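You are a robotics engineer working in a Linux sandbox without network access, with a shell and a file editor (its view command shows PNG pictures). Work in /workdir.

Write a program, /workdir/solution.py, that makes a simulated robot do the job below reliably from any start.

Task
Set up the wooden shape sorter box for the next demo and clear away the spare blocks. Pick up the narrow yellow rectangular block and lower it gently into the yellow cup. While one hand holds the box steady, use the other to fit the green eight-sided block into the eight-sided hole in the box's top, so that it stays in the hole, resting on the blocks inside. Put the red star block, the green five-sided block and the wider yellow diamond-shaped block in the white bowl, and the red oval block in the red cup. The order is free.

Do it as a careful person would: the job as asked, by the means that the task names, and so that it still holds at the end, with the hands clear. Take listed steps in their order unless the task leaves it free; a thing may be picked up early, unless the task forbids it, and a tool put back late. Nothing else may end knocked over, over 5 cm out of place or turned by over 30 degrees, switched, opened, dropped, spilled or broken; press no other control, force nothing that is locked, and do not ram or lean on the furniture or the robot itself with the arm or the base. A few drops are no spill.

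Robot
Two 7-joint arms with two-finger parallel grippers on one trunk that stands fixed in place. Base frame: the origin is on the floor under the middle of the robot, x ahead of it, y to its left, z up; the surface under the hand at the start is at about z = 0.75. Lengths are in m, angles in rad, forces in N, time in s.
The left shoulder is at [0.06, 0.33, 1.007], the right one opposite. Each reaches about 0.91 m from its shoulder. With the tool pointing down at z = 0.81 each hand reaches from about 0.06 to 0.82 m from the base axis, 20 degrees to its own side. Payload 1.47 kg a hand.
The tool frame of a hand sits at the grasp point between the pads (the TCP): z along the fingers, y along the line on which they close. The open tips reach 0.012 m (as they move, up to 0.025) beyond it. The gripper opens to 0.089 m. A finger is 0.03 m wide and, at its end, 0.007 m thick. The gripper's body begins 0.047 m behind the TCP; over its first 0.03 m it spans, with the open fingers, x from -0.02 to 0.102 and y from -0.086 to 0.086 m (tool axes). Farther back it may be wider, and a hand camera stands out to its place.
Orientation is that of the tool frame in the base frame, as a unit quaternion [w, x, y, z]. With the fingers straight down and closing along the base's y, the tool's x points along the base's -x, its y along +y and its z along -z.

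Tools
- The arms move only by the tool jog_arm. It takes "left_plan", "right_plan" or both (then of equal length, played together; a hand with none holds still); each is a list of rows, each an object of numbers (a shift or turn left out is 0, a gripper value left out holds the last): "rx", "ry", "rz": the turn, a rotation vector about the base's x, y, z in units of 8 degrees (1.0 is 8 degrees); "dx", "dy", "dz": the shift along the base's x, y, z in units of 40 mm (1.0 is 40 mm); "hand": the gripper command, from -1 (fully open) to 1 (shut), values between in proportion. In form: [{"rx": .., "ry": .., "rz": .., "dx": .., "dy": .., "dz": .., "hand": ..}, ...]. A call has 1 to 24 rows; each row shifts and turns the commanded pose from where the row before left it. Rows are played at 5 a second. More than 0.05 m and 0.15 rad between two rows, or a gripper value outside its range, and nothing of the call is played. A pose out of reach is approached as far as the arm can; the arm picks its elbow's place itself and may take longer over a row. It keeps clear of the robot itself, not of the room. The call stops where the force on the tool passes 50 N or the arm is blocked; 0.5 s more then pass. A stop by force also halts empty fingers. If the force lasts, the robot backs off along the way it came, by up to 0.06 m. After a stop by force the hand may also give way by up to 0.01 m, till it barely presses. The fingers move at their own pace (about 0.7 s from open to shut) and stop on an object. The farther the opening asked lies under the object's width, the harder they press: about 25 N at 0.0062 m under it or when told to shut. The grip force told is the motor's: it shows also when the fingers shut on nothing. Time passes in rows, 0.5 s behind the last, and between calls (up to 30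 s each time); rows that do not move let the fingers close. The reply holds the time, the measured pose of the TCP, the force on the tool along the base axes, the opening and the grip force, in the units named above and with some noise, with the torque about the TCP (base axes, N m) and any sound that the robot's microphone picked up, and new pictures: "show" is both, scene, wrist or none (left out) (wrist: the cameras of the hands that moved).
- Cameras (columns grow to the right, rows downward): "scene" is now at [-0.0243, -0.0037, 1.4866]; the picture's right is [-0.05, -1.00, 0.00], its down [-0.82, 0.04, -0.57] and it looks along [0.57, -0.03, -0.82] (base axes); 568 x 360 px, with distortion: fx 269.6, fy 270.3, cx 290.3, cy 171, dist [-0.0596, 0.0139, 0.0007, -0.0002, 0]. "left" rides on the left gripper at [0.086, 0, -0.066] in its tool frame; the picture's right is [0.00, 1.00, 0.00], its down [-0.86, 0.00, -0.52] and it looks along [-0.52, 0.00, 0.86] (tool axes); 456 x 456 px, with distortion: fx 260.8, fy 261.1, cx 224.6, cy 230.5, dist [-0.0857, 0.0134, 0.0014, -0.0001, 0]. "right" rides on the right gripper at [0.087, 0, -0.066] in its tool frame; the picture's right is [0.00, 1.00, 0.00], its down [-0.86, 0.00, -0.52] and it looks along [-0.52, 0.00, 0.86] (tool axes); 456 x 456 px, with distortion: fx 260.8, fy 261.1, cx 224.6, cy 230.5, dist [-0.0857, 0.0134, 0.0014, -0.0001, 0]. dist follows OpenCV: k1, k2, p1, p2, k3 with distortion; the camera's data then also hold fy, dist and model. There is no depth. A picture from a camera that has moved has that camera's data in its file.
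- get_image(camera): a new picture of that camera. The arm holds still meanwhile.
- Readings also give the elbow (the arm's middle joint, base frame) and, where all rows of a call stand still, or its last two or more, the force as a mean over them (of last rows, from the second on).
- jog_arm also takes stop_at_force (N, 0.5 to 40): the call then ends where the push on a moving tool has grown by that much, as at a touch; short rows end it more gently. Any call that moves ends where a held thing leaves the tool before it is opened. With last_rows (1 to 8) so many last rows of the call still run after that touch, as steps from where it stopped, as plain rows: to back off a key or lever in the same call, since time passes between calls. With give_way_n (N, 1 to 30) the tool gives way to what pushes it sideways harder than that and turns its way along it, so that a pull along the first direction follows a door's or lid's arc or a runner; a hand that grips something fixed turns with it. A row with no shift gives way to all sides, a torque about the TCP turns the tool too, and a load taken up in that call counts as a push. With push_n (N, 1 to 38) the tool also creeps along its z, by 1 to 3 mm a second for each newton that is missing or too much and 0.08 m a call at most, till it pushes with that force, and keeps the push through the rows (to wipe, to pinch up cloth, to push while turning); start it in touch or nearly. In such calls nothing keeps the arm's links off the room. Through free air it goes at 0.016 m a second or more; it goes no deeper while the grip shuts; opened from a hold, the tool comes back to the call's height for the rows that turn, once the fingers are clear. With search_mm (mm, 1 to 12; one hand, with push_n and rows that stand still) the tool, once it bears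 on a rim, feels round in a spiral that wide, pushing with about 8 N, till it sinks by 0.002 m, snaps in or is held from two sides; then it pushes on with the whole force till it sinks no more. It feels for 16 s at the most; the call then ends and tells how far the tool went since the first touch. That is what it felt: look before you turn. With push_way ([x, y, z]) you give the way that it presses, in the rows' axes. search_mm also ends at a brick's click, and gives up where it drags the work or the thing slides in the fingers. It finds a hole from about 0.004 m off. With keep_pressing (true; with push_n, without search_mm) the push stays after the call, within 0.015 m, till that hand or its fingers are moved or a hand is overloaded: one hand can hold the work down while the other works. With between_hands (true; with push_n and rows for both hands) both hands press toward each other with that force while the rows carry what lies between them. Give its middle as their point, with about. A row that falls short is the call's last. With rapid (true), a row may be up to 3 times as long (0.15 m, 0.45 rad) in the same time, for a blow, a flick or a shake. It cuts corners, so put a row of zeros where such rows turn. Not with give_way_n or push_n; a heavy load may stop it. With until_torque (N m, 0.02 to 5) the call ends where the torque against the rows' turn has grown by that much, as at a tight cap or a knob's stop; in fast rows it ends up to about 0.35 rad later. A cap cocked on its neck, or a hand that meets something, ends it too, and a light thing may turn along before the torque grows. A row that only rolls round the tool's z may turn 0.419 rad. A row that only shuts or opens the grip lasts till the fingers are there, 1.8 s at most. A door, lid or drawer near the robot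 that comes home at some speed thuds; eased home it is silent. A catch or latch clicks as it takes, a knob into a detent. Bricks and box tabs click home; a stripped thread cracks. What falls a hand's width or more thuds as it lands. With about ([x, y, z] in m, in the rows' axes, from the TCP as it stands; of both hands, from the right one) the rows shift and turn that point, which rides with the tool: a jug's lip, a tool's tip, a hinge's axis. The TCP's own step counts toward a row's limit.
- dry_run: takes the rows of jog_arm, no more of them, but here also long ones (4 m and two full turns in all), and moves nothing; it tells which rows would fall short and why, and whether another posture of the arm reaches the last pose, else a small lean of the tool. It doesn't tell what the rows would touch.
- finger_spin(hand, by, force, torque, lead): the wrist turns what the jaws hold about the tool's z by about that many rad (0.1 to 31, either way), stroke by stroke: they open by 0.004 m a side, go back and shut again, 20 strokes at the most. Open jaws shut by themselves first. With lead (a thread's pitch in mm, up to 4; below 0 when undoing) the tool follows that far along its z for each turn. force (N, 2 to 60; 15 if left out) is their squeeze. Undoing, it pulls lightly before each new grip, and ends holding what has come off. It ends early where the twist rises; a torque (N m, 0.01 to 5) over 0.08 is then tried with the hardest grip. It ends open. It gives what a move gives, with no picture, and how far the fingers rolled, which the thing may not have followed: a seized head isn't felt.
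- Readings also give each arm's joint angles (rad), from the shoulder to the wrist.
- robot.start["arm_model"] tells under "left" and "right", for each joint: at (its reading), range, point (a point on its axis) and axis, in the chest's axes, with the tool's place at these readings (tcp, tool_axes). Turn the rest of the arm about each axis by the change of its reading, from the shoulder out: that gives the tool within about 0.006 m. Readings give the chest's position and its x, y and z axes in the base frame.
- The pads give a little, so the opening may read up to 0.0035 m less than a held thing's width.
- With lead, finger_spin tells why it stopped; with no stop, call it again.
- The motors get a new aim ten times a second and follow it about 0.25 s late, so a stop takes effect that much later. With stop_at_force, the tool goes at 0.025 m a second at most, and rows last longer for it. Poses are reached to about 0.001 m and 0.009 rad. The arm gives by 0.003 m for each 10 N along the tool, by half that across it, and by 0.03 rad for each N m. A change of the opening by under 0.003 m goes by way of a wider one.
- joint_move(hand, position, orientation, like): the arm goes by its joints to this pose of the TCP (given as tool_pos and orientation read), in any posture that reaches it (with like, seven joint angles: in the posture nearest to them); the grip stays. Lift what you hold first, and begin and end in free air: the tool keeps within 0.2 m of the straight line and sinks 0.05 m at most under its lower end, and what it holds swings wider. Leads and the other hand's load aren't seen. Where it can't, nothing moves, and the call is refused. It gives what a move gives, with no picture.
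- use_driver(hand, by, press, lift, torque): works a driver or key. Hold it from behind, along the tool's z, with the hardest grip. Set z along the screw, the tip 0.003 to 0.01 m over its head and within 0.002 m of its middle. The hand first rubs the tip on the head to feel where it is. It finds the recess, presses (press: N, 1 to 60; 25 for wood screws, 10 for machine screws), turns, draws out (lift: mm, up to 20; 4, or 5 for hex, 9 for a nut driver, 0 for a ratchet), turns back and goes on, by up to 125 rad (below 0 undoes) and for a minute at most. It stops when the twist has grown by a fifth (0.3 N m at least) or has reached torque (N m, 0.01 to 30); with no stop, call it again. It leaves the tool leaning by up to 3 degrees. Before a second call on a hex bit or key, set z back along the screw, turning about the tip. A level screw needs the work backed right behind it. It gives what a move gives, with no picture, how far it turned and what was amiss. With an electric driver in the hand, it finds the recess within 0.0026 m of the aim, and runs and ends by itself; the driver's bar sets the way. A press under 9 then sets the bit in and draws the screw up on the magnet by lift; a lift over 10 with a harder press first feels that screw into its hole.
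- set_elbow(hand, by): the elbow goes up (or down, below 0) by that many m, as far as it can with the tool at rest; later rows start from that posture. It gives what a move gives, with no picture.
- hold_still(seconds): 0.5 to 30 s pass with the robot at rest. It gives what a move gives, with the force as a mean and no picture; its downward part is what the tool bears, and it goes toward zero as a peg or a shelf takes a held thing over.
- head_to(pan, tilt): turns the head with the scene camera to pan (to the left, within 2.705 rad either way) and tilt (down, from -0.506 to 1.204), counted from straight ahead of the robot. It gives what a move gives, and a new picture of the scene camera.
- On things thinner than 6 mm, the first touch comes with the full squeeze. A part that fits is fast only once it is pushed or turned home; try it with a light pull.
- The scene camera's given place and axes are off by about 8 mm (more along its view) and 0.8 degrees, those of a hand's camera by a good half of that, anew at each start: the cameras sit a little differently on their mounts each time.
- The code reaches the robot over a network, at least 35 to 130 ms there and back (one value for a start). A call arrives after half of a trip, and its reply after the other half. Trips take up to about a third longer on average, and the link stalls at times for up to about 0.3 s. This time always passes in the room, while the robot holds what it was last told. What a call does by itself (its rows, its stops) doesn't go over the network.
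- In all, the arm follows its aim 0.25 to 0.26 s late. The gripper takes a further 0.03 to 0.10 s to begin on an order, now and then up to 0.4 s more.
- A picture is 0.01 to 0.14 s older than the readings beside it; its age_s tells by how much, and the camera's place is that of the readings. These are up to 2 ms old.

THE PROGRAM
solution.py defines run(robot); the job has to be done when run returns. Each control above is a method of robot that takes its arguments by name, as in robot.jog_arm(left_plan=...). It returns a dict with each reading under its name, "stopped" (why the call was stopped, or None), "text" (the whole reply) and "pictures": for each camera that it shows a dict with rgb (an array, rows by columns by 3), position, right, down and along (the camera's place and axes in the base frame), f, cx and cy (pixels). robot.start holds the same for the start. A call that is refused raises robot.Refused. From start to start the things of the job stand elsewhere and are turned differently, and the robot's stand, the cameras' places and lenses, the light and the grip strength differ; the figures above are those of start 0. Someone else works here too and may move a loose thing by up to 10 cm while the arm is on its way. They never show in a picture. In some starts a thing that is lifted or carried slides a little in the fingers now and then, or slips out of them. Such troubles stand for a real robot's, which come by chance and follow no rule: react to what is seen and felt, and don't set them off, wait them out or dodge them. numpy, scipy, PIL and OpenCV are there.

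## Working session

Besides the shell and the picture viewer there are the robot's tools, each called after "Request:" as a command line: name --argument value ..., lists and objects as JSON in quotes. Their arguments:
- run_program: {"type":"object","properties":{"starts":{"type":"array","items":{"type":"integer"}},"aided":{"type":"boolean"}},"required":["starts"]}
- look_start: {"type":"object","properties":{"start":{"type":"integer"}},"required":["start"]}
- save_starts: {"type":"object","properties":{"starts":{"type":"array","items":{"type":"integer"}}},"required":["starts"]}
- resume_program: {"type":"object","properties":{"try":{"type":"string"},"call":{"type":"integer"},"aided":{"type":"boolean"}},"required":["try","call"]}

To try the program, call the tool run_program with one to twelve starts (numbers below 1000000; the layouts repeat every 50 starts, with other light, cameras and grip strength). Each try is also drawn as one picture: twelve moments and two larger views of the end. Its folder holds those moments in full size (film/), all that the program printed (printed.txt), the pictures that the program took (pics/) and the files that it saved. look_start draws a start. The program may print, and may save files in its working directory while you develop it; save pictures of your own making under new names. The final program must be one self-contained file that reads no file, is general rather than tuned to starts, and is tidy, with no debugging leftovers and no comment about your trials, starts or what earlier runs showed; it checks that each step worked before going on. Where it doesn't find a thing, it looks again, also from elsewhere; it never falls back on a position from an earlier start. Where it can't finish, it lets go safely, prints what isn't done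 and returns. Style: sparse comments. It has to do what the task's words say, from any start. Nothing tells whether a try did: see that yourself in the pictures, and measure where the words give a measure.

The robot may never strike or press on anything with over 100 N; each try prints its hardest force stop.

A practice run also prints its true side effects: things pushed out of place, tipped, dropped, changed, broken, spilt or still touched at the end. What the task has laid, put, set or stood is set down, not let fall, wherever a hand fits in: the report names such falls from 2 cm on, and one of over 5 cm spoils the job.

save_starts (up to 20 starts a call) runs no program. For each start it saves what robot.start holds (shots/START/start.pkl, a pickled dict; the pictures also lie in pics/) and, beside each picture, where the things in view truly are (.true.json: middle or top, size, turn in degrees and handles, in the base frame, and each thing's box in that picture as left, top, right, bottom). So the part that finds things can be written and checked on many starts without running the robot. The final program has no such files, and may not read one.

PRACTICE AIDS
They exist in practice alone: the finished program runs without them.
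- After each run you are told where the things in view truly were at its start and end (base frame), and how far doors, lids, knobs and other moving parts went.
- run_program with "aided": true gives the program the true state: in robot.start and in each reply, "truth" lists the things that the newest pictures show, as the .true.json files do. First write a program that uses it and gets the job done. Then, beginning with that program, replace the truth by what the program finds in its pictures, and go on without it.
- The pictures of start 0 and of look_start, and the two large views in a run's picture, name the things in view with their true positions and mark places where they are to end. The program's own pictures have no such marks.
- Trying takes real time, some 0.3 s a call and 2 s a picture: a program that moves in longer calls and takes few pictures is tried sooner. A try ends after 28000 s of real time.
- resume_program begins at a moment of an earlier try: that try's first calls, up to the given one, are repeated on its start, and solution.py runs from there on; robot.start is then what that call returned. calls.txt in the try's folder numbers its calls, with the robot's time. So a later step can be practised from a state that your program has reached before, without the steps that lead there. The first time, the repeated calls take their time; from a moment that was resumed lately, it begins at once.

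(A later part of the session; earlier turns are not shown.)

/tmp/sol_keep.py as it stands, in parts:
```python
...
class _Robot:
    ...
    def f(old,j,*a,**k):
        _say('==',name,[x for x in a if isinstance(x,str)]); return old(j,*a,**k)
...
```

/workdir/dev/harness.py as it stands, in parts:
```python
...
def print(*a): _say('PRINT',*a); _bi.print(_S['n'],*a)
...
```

Request:
run_program --starts '[2010,2011,2014,2023,2034,2039,2044]'

```text
start 2010: the program ran to its end; ended at 392 s after 188 calls; force stops 0; side effects: none; picture: runs/035_start2010/film.png
truly, at the start (base frame, m): rectangle block middle [0.719, 0.283, 0.913], turned 124.0 degrees; shape sorter box middle [0.725, 0.233, 0.821], turned 140.0 degrees; octagon block middle [0.384, 0.25, 0.77], turned 4.0 degrees; octagon hole top [0.767, 0.239, 0.886], turned 140.0 degrees; star block middle [0.368, 0.083, 0.77], turned 67.0 degrees; bowl top [0.542, -0.317, 0.757], turned 144.0 degrees; pentagon block middle [0.397, -0.104, 0.77], turned 82.0 degrees; diamond block middle [0.445, -0.021, 0.77], turned 70.0 degrees; oval block middle [0.634, 0.034, 0.77], turned 109.0 degrees; cup red top [0.731, -0.377, 0.754], turned -131.0 degrees
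truly, at the end (base frame, m): rectangle block middle [0.54, 0.09, 0.774], turned -105.0 degrees; shape sorter box middle [0.725, 0.233, 0.821], turned 140.0 degrees; octagon block middle [0.766, 0.239, 0.876], turned 95.0 degrees; octagon hole top [0.767, 0.239, 0.886], turned 140.0 degrees; star block middle [0.558, -0.335, 0.781], turned -67.0 degrees; bowl top [0.548, -0.317, 0.757], turned 141.0 degrees; pentagon block middle [0.573, -0.293, 0.793], turned 84.0 degrees; diamond block middle [0.537, -0.306, 0.778], turned 14.0 degrees; oval block middle [0.731, -0.377, 0.774], turned 91.0 degrees; cup red top [0.731, -0.377, 0.754], turned -131.0 degrees; round peg middle [0.537, -0.49, 0.784], turned -90.0 degrees; square peg middle [0.537, -0.54, 0.784], turned -90.0 degrees; sorting tray middle [0.502, -0.55, 0.762], turned -90.0 degrees; hexagonal peg middle [0.537, -0.59, 0.784], turned -90.0 degrees
truly, parts that move: sliding lid slides from 0 (shut) to 120 (open) mm: -0 at the start, -0 to -0 on the way, -0 at the end; controller turret turns from 0 (shut) to -50 (open) degrees: 0 at the start, 0 to 0 on the way, 0 at the end

start 2011: the program ran to its end; ended at 404 s after 193 calls; force stops 0; side effects: none; picture: runs/035_start2011/film.png
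truly, at the start (base frame, m): rectangle block middle [0.374, 0.129, 0.913], turned -80.0 degrees; cup yellow top [0.632, -0.024, 0.754], turned -8.0 degrees; shape sorter box middle [0.389, 0.177, 0.821], turned -64.0 degrees; octagon block middle [0.564, 0.265, 0.77], turned 105.0 degrees; octagon hole top [0.349, 0.188, 0.886], turned -64.0 degrees; star block middle [0.456, -0.031, 0.77], turned -116.0 degrees; bowl top [0.386, -0.346, 0.757], turned -175.0 degrees; pentagon block middle [0.49, -0.213, 0.77], turned -157.0 degrees; diamond block middle [0.348, -0.064, 0.77], turned 132.0 degrees; oval block middle [0.518, -0.128, 0.77], turned -76.0 degrees; clover block middle [0.342, 0.183, 0.839], turned 26.0 degrees; sliding lid middle [0.363, 0.232, 0.829], slid to -0.0 (shut 0.0, open 0.12); parallelogram block middle [0.363, 0.132, 0.779], turned -60.0 degrees; bowl middle [0.386, -0.346, 0.778], turned -175.0 degrees; triangle block middle [0.443, 0.163, 0.779], turned -30.0 degrees; square block middle [0.342, 0.183, 0.774], turned -64.0 degrees
truly, at the end (base frame, m): rectangle block middle [0.632, -0.026, 0.774], turned -120.0 degrees; cup yellow top [0.632, -0.025, 0.754], turned -8.0 degrees; shape sorter box middle [0.389, 0.177, 0.821], turned -64.0 degrees; octagon block middle [0.349, 0.188, 0.876], turned 161.0 degrees; octagon hole top [0.349, 0.188, 0.886], turned -64.0 degrees; star block middle [0.364, -0.324, 0.781], turned -158.0 degrees; bowl top [0.382, -0.334, 0.757], turned -173.0 degrees; pentagon block middle [0.4, -0.309, 0.789], turned -123.0 degrees; diamond block middle [0.393, -0.345, 0.778], turned 35.0 degrees; oval block middle [0.584, -0.446, 0.774], turned -90.0 degrees; round peg middle [0.414, -0.54, 0.784],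 turned -90.0 degrees; square peg middle [0.414, -0.59, 0.784], turned -90.0 degrees; hexagonal peg middle [0.414, -0.64, 0.784], turned -90.0 degrees; sorting tray middle [0.379, -0.6, 0.762], turned -90.0 degrees; bowl middle [0.382, -0.334, 0.778], turned -173.0 degrees; sliding lid middle [0.363, 0.232, 0.829], slid to -0.0 (shut 0.0, open 0.12)
truly, parts that move: sliding lid slides from 0 (shut) to 120 (open) mm: -0 at the start, -0 to -0 on the way, -0 at the end

start 2014: the program ran to its end; ended at 392 s after 192 calls; force stops 0; side effects: none; picture: runs/035_start2014/film.png
truly, at the start (base frame, m): rectangle block middle [0.667, 0.121, 0.913], turned 135.0 degrees; cup yellow top [0.627, -0.175, 0.754], turned -101.0 degrees; shape sorter box middle [0.682, 0.073, 0.821], turned 151.0 degrees; octagon block middle [0.378, 0.157, 0.77], turned -179.0 degrees; octagon hole top [0.721, 0.087, 0.886], turned 151.0 degrees; star block middle [0.48, 0.124, 0.77], turned -169.0 degrees; bowl top [0.389, -0.309, 0.757], turned -151.0 degrees; pentagon block middle [0.416, -0.174, 0.77], turned -51.0 degrees; diamond block middle [0.377, -0.098, 0.77], turned 88.0 degrees; oval block middle [0.504, 0.01, 0.77], turned 92.0 degrees; cup red top [0.736, -0.133, 0.754], turned 72.0 degrees; bowl middle [0.389, -0.309, 0.778], turned -151.0 degrees
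truly, at the end (base frame, m): rectangle block middle [0.629, -0.18, 0.774], turned 45.0 degrees; shape sorter box middle [0.682, 0.073, 0.821], turned 151.0 degrees; octagon block middle [0.721, 0.087, 0.876], turned -29.0 degrees; octagon hole top [0.721, 0.087, 0.886], turned 151.0 degrees; star block middle [0.364, -0.296, 0.781], turned 127.0 degrees; bowl top [0.378, -0.309, 0.757], turned -150.0 degrees; pentagon block middle [0.357, -0.327, 0.787], turned -45.0 degrees; diamond block middle [0.393, -0.317, 0.778], turned 34.0 degrees; oval block middle [0.737, -0.134, 0.774], turned -30.0 degrees; bowl middle [0.378, -0.309, 0.778], turned -150.0 degrees; round peg middle [0.55, -0.54, 0.784], turned -90.0 degrees; square peg middle [0.55, -0.59, 0.784], turned -90.0 degrees; sorting tray middle [0.515, -0.6, 0.762], turned -90.0 degrees; hexagonal peg middle [0.55, -0.64, 0.784], turned -90.0 degrees
truly, parts that move: sliding lid slides from 0 (shut) to 120 (open) mm: -0 at the start, -0 to -0 on the way, -0 at the end

start 2023: the program ran to its end; ended at 426 s after 212 calls; force stops 0; side effects: none; picture: runs/035_start2023/film.png
truly, at the start (base frame, m): rectangle block middle [0.678, 0.145, 0.913], turned -107.0 degrees; cup yellow top [0.806, -0.081, 0.754], turned -175.0 degrees; shape sorter box middle [0.714, 0.181, 0.821], turned -91.0 degrees; octagon block middle [0.429, 0.276, 0.77], turned 72.0 degrees; octagon hole top [0.683, 0.209, 0.886], turned -91.0 degrees; star block middle [0.391, 0.016, 0.77], turned 68.0 degrees; bowl top [0.423, -0.19, 0.757], turned 178.0 degrees; pentagon block middle [0.478, -0.08, 0.77], turned 28.0 degrees; diamond block middle [0.533, 0.084, 0.77], turned 154.0 degrees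; oval block middle [0.666, -0.097, 0.77], turned 21.0 degrees; cup red top [0.662, -0.303, 0.754], turned -13.0 degrees; bowl middle [0.423, -0.19, 0.778], turned 178.0 degrees; clover block middle [0.675, 0.208, 0.839], turned -1.0 degrees; hexagon block middle [0.675, 0.208, 0.805], turned -91.0 degrees
truly, at the end (base frame, m): rectangle block middle [0.81, -0.08, 0.774], turned -90.0 degrees; cup yellow top [0.808, -0.081, 0.754], turned -174.0 degrees; shape sorter box middle [0.714, 0.181, 0.821], turned -91.0 degrees; octagon block middle [0.684, 0.209, 0.876], turned 179.0 degrees; octagon hole top [0.683, 0.209, 0.886], turned -91.0 degrees; star block middle [0.412, -0.166, 0.782], turned 88.0 degrees; bowl top [0.424, -0.183, 0.757], turned 178.0 degrees; pentagon block middle [0.453, -0.172, 0.787], turned 25.0 degrees; diamond block middle [0.424, -0.2, 0.779], turned -179.0 degrees; oval block middle [0.662, -0.303, 0.774], turned -106.0 degrees; round peg middle [0.582, -0.54, 0.784], turned -90.0 degrees; square peg middle [0.582, -0.59, 0.784], turned -90.0 degrees; sorting tray middle [0.547, -0.6, 0.762], turned -90.0 degrees
truly, parts that move: sliding lid slides from 0 (shut) to 120 (open) mm: -0 at the start, -0 to -0 on the way, -0 at the end; controller turret turns from 0 (shut) to -50 (open) degrees: 0 at the start, 0 to 0 on the way, 0 at the end

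start 2034: the program ran to its end; ended at 366 s after 184 calls; force stops 0; side effects: none; picture: runs/035_start2034/film.png
truly, at the start (base frame, m): rectangle block middle [0.686, 0.112, 0.913], turned -142.0 degrees; cup yellow top [0.449, -0.123, 0.754], turned 157.0 degrees; shape sorter box middle [0.736, 0.121, 0.821], turned -126.0 degrees; octagon block middle [0.451, 0.094, 0.77], turned 2.0 degrees; octagon hole top [0.727, 0.162, 0.886], turned -126.0 degrees; star block middle [0.404, -0.005, 0.77], turned -135.0 degrees; bowl top [0.495, -0.39, 0.757], turned 50.0 degrees; pentagon block middle [0.665, -0.369, 0.77], turned -7.0 degrees; diamond block middle [0.584, -0.247, 0.77], turned -101.0 degrees; oval block middle [0.51, 0.02, 0.77], turned 72.0 degrees; cup red top [0.758, -0.194, 0.754], turned 32.0 degrees; nesting cup middle [0.449, -0.123, 0.78], turned 157.0 degrees
truly, at the end (base frame, m): rectangle block middle [0.449, -0.123, 0.774], turned -135.0 degrees; cup yellow top [0.449, -0.123, 0.754], turned 157.0 degrees; shape sorter box middle [0.736, 0.121, 0.821], turned -126.0 degrees; octagon block middle [0.727, 0.161, 0.876], turned -36.0 degrees; octagon hole top [0.727, 0.162, 0.886], turned -126.0 degrees; star block middle [0.493, -0.412, 0.782], turned -97.0 degrees; bowl top [0.498, -0.393, 0.757], turned 49.0 degrees; pentagon block middle [0.528, -0.394, 0.786], turned -57.0 degrees; diamond block middle [0.49, -0.378, 0.778], turned -177.0 degrees; oval block middle [0.759, -0.193, 0.774], turned 107.0 degrees; cup red top [0.758, -0.194, 0.754], turned 33.0 degrees; round peg middle [0.475, -0.59, 0.784], turned -90.0 degrees; square peg middle [0.475, -0.64, 0.784], turned -90.0 degrees; bowl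 middle [0.498, -0.393, 0.778], turned 49.0 degrees; sorting tray middle [0.44, -0.65, 0.762], turned -90.0 degrees; hexagonal peg middle [0.475, -0.69, 0.784], turned -90.0 degrees
truly, parts that move: sliding lid slides from 0 (shut) to 120 (open) mm: -0 at the start, -0 to -0 on the way, -0 at the end; controller turret turns from 0 (shut) to -50 (open) degrees: 0 at the start, 0 to 0 on the way, 0 at the end

start 2039: the program ran to its end; ended at 367 s after 184 calls; force stops 0; side effects: none; picture: runs/035_start2039/film.png
truly, at the start (base frame, m): rectangle block middle [0.341, 0.117, 0.913], turned 131.0 degrees; cup yellow top [0.584, -0.005, 0.754], turned 87.0 degrees; shape sorter box middle [0.352, 0.068, 0.821], turned 146.0 degrees; octagon block middle [0.563, 0.298, 0.77], turned 133.0 degrees; octagon hole top [0.393, 0.079, 0.886], turned 146.0 degrees; star block middle [0.506, -0.003, 0.77], turned -153.0 degrees; bowl top [0.518, -0.385, 0.757], turned -12.0 degrees; pentagon block middle [0.404, -0.119, 0.77], turned 55.0 degrees; diamond block middle [0.318, -0.177, 0.77], turned 82.0 degrees; oval block middle [0.596, -0.104, 0.77], turned 103.0 degrees; cup red top [0.699, -0.079, 0.754], turned 83.0 degrees; clover block middle [0.396, 0.087, 0.839], turned -124.0 degrees; sliding lid middle [0.403, 0.034, 0.829], slid to -0.0 (shut 0.0, open 0.12); hexagon block middle [0.396, 0.087, 0.805], turned 146.0 degrees; square block middle [0.396, 0.087, 0.774], turned 146.0 degrees; triangle block middle [0.299, 0.052, 0.779], turned -180.0 degrees
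truly, at the end (base frame, m): rectangle block middle [0.584, -0.005, 0.774], turned 119.0 degrees; shape sorter box middle [0.352, 0.068, 0.821], turned 146.0 degrees; octagon block middle [0.392, 0.078, 0.876], turned 147.0 degrees; octagon hole top [0.393, 0.079, 0.886], turned 146.0 degrees; star block middle [0.538, -0.403, 0.783], turned 163.0 degrees; bowl top [0.519, -0.393, 0.757], turned -12.0 degrees; pentagon block middle [0.504, -0.418, 0.786], turned 86.0 degrees; diamond block middle [0.508, -0.381, 0.777], turned 16.0 degrees; oval block middle [0.696, -0.081, 0.774], turned 135.0 degrees; round peg middle [0.435, -0.531, 0.784], turned -90.0 degrees; square peg middle [0.435, -0.581, 0.784], turned -90.0 degrees; hexagonal peg middle [0.435, -0.631, 0.784], turned -90.0 degrees; sorting tray middle [0.4, -0.591, 0.762], turned -90.0 degrees; bowl middle [0.519, -0.393, 0.778], turned -12.0 degrees
truly, parts that move: sliding lid slides from 0 (shut) to 120 (open) mm: -0 at the start, -0 to -0 on the way, -0 at the end

start 2044: the program ran to its end; ended at 462 s after 240 calls; force stops 0; side effects: none; picture: runs/035_start2044/film.png
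truly, at the start (base frame, m): rectangle block middle [0.744, 0.226, 0.913], turned -161.0 degrees; cup yellow top [0.746, 0.048, 0.754], turned -22.0 degrees; shape sorter box middle [0.794, 0.219, 0.821], turned -145.0 degrees; octagon block middle [0.54, 0.299, 0.77], turned 39.0 degrees; star block middle [0.579, 0.065, 0.77], turned -11.0 degrees; bowl top [0.569, -0.307, 0.757], turned 88.0 degrees; pentagon block middle [0.612, -0.096, 0.77], turned 151.0 degrees; diamond block middle [0.757, -0.114, 0.77], turned 2.0 degrees; oval block middle [0.535, 0.146, 0.77], turned 141.0 degrees; cup red top [0.765, -0.276, 0.754], turned -151.0 degrees
truly, at the end (base frame, m): rectangle block middle [0.748, 0.049, 0.774], turned -120.0 degrees; cup yellow top [0.747, 0.049, 0.754], turned -21.0 degrees; shape sorter box middle [0.794, 0.219, 0.821], turned -145.0 degrees; octagon block middle [0.799, 0.26, 0.876], turned -10.0 degrees; octagon hole top [0.799, 0.261, 0.886], turned -145.0 degrees; star block middle [0.55, -0.293, 0.783], turned -82.0 degrees; bowl top [0.565, -0.308, 0.757], turned 89.0 degrees; pentagon block middle [0.554, -0.335, 0.786], turned -150.0 degrees; diamond block middle [0.58, -0.311, 0.777], turned -79.0 degrees; oval block middle [0.767, -0.278, 0.774], turned 88.0 degrees; cup red top [0.765, -0.278, 0.754], turned -152.0 degrees; round peg middle [0.591, -0.49, 0.784], turned -90.0 degrees; sorting tray middle [0.556, -0.55, 0.762], turned -90.0 degrees; square peg middle [0.591, -0.54, 0.784], turned -90.0 degrees
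truly, parts that move: sliding lid slides from 0 (shut) to 120 (open) mm: -0 at the start, -0 to -0 on the way, -0 at the end; controller turret turns from 0 (shut) to -50 (open) degrees: 0 at the start, 0 to 0 on the way, 0 at the end
octagon: it did not go into the hole.
```

```bash
cd /workdir && for d in runs/03[1-5]_*; do [ -s $d/printed.txt ] && echo "$d: $(cat $d/printed.txt)"; done; ls runs/035_start2044/film; python - <<'P'
import glob
from PIL import Image, ImageDraw
ds=sorted(glob.glob('runs/03[1-5]_start*'),key=lambda d:d[-4:])
print(len(ds))
for part in range(2):
    W=Image.new('RGB',(5*400,5*190))
    for k,d in enumerate(ds[part*25:part*25+25]):
        fs=sorted(glob.glob(d+'/film/*'))
        fs=[f for f in fs if 'end' not in f.split('/')[-1]] or fs
        im=Image.open(fs[-1]).convert('RGB')
        w,h=im.size
        im=im.crop((int(w*.18),int(h*.08),int(w*.92),int(h*.68))).resize((400,190),Image.LANCZOS)
        ImageDraw.Draw(im).text((3,3),d[-4:],fill=(0,255,255))
        W.paste(im,((k%5)*400,(k//5)*190))
    W.save(f'dev/ends_{part}.png')
print(fs)
P
```

```text
runs/033_start2042: star: the target did not keep still.
runs/035_start2044: octagon: it did not go into the hole.
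00_0s.png
01_23s.png
02_56s.png
03_81s.png
04_104s.png
05_131s.png
06_170s.png
07_201s.png
08_264s.png
09_331s.png
10_390s.png
11_462s.png
50
['runs/034_start2049/film/00_0s.png', 'runs/034_start2049/film/01_19s.png', 'runs/034_start2049/film/02_63s.png', 'runs/034_start2049/film/03_83s.png', 'runs/034_start2049/film/04_100s.png', 'runs/034_start2049/film/05_130s.png', 'runs/034_start2049/film/06_160s.png', 'runs/034_start2049/film/07_201s.png', 'runs/034_start2049/film/08_243s.png', 'runs/034_start2049/film/09_290s.png', 'runs/034_start2049/film/10_360s.png', 'runs/034_start2049/film/11_405s.png']
```

View /workdir/dev/ends_0.png

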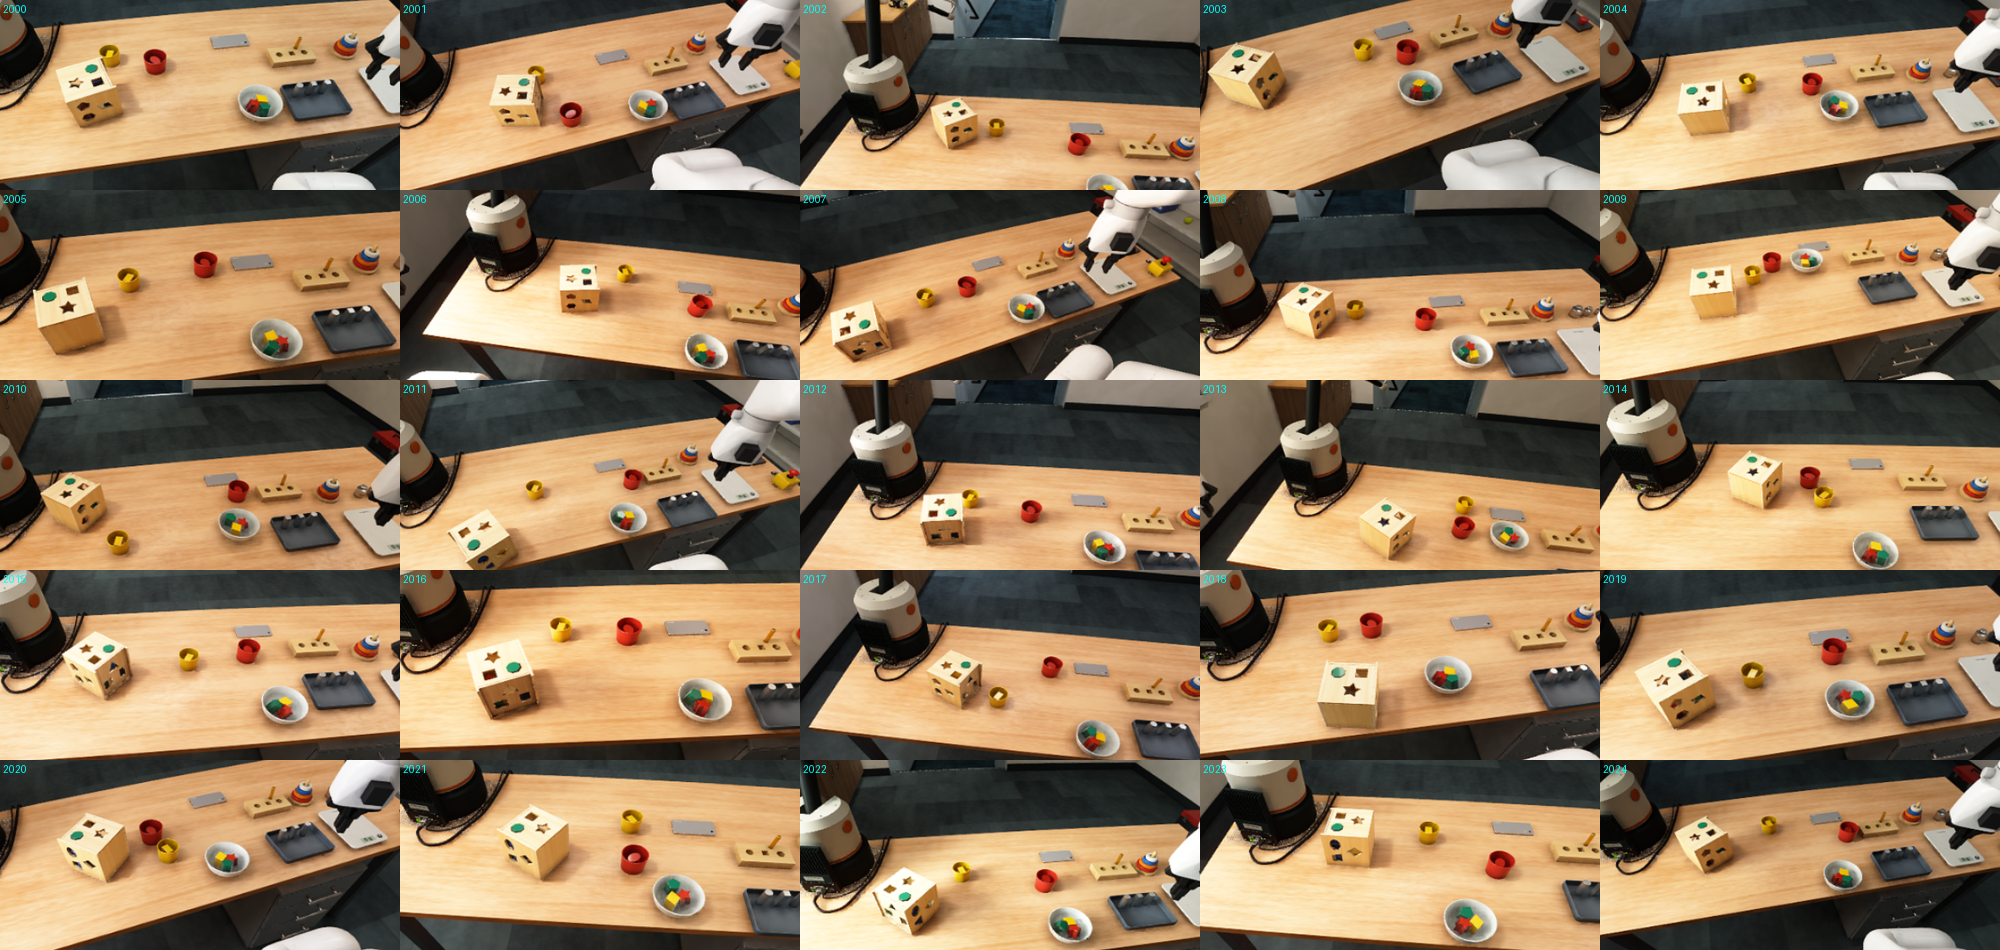

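View /workdir/dev/ends_1.png

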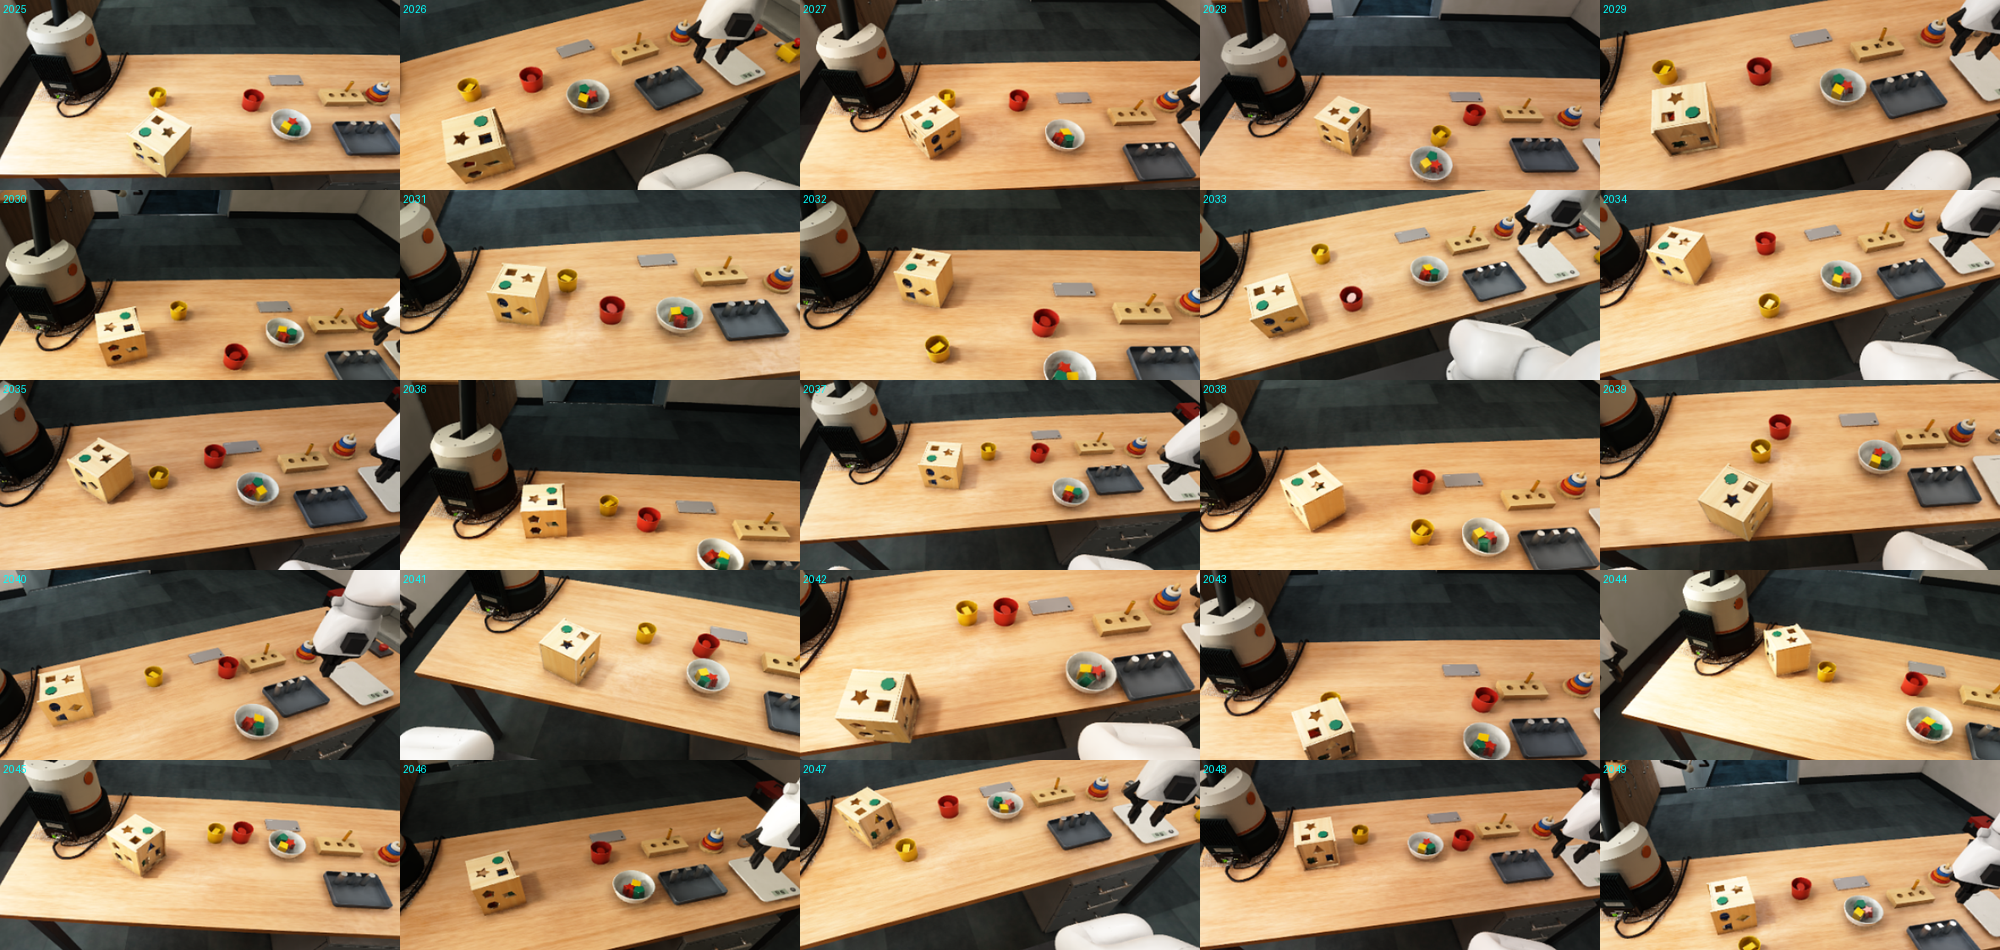

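View /workdir/runs/035_start2044/film.png

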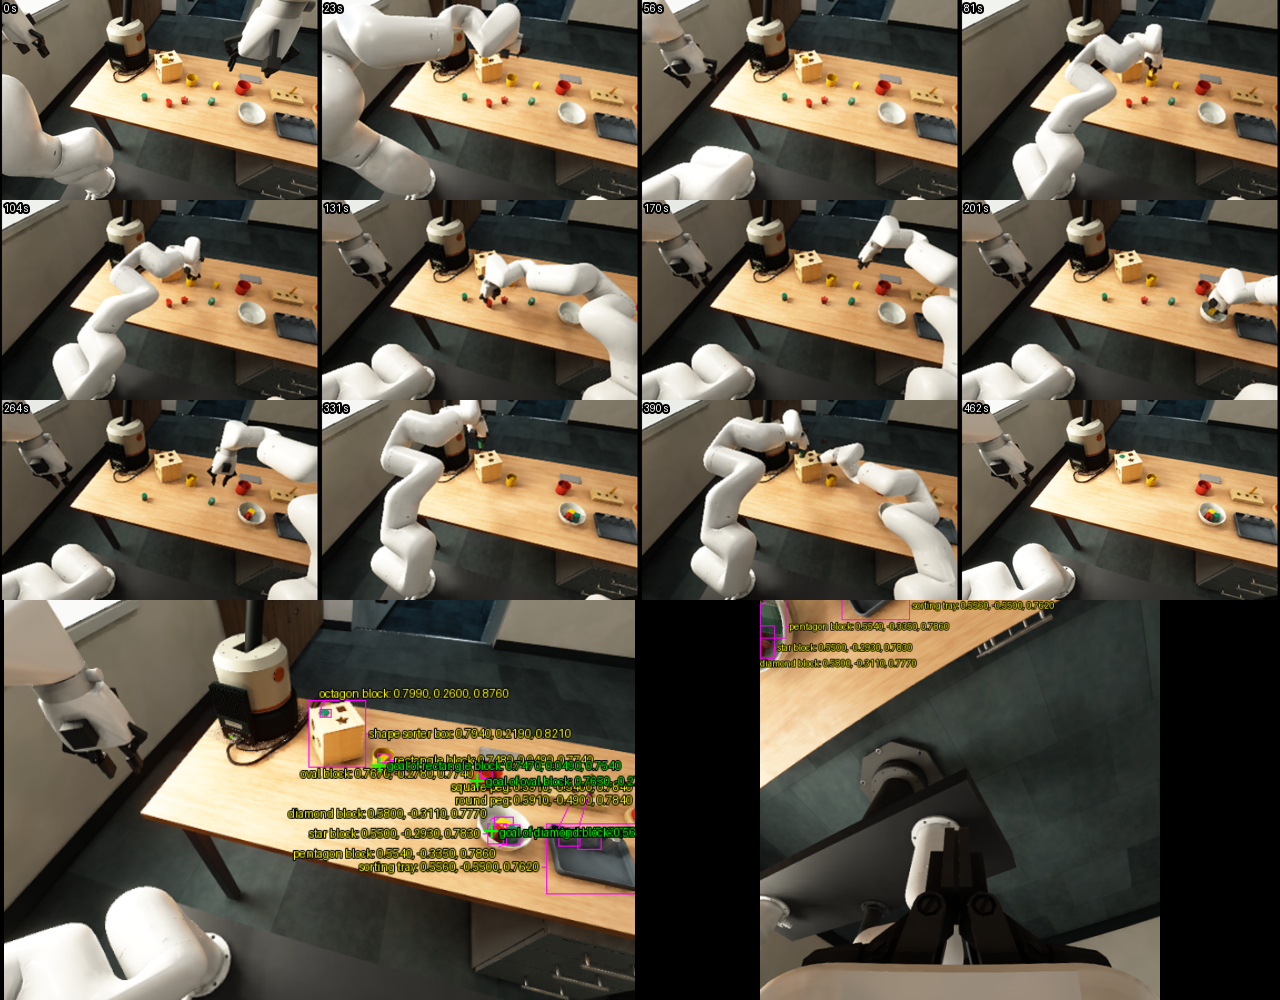

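```bash
cd /workdir && cmp solution.py dev/final_031.py && echo unchanged; grep -nE "^(import|from) " solution.py; grep -nE "open\(|truth|pickle|imwrite|\.save\(|np\.load|json" solution.py; echo ---; grep -n "print(" solution.py; echo ---; grep -nE "#" solution.py | grep -v -- "-----" | cut -c1-170
```

```text
unchanged
2:import collections
3:import contextlib
4:import copy
5:import itertools
7:import cv2
8:import numpy as np
9:from scipy.ndimage import map_coordinates
10:from scipy.spatial.transform import Rotation
---
1253:                print(f"The {hand.side} hand was not parked: {trouble}.")
1256:                print(f"Not done: the {name} block is not in the {goal}.")
1390:                print(f"{name}: {trouble}.")
1550:            print("Not done: the octagon block is stuck above its seat.")
1594:        print(f"Stopped: {trouble}.")
---
146:SEAT = BOX_TOP - 0.036  # the top of the blocks under the eight-sided hole
709:# A pose is [x, y, z, yaw, lean x, lean y]: the tool points down with its camera toward yaw, then leans.
970:TALL_GEAR = np.array([0.78, 0.47]), 0.19  # the bench's far left corner, which the hands keep away from
971:SIDE_GEAR = -0.45, TABLE + 0.09  # and its right end, which they keep above
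973:                  (-0.01, 0.059), (-0.04, 0.059)])  # solid places on the box's top, in its frame
974:FITTING_WAIT = 0.09  # how far over its seat the octagon waits for the other hand
1167:        # The wrist stays on its own side of the other arm.
1218:FITTING_LOOKS = [(0.035, 0.014), (0.035,)]  # used in turn: close up, the hole's rim can pass for the block's edge
```

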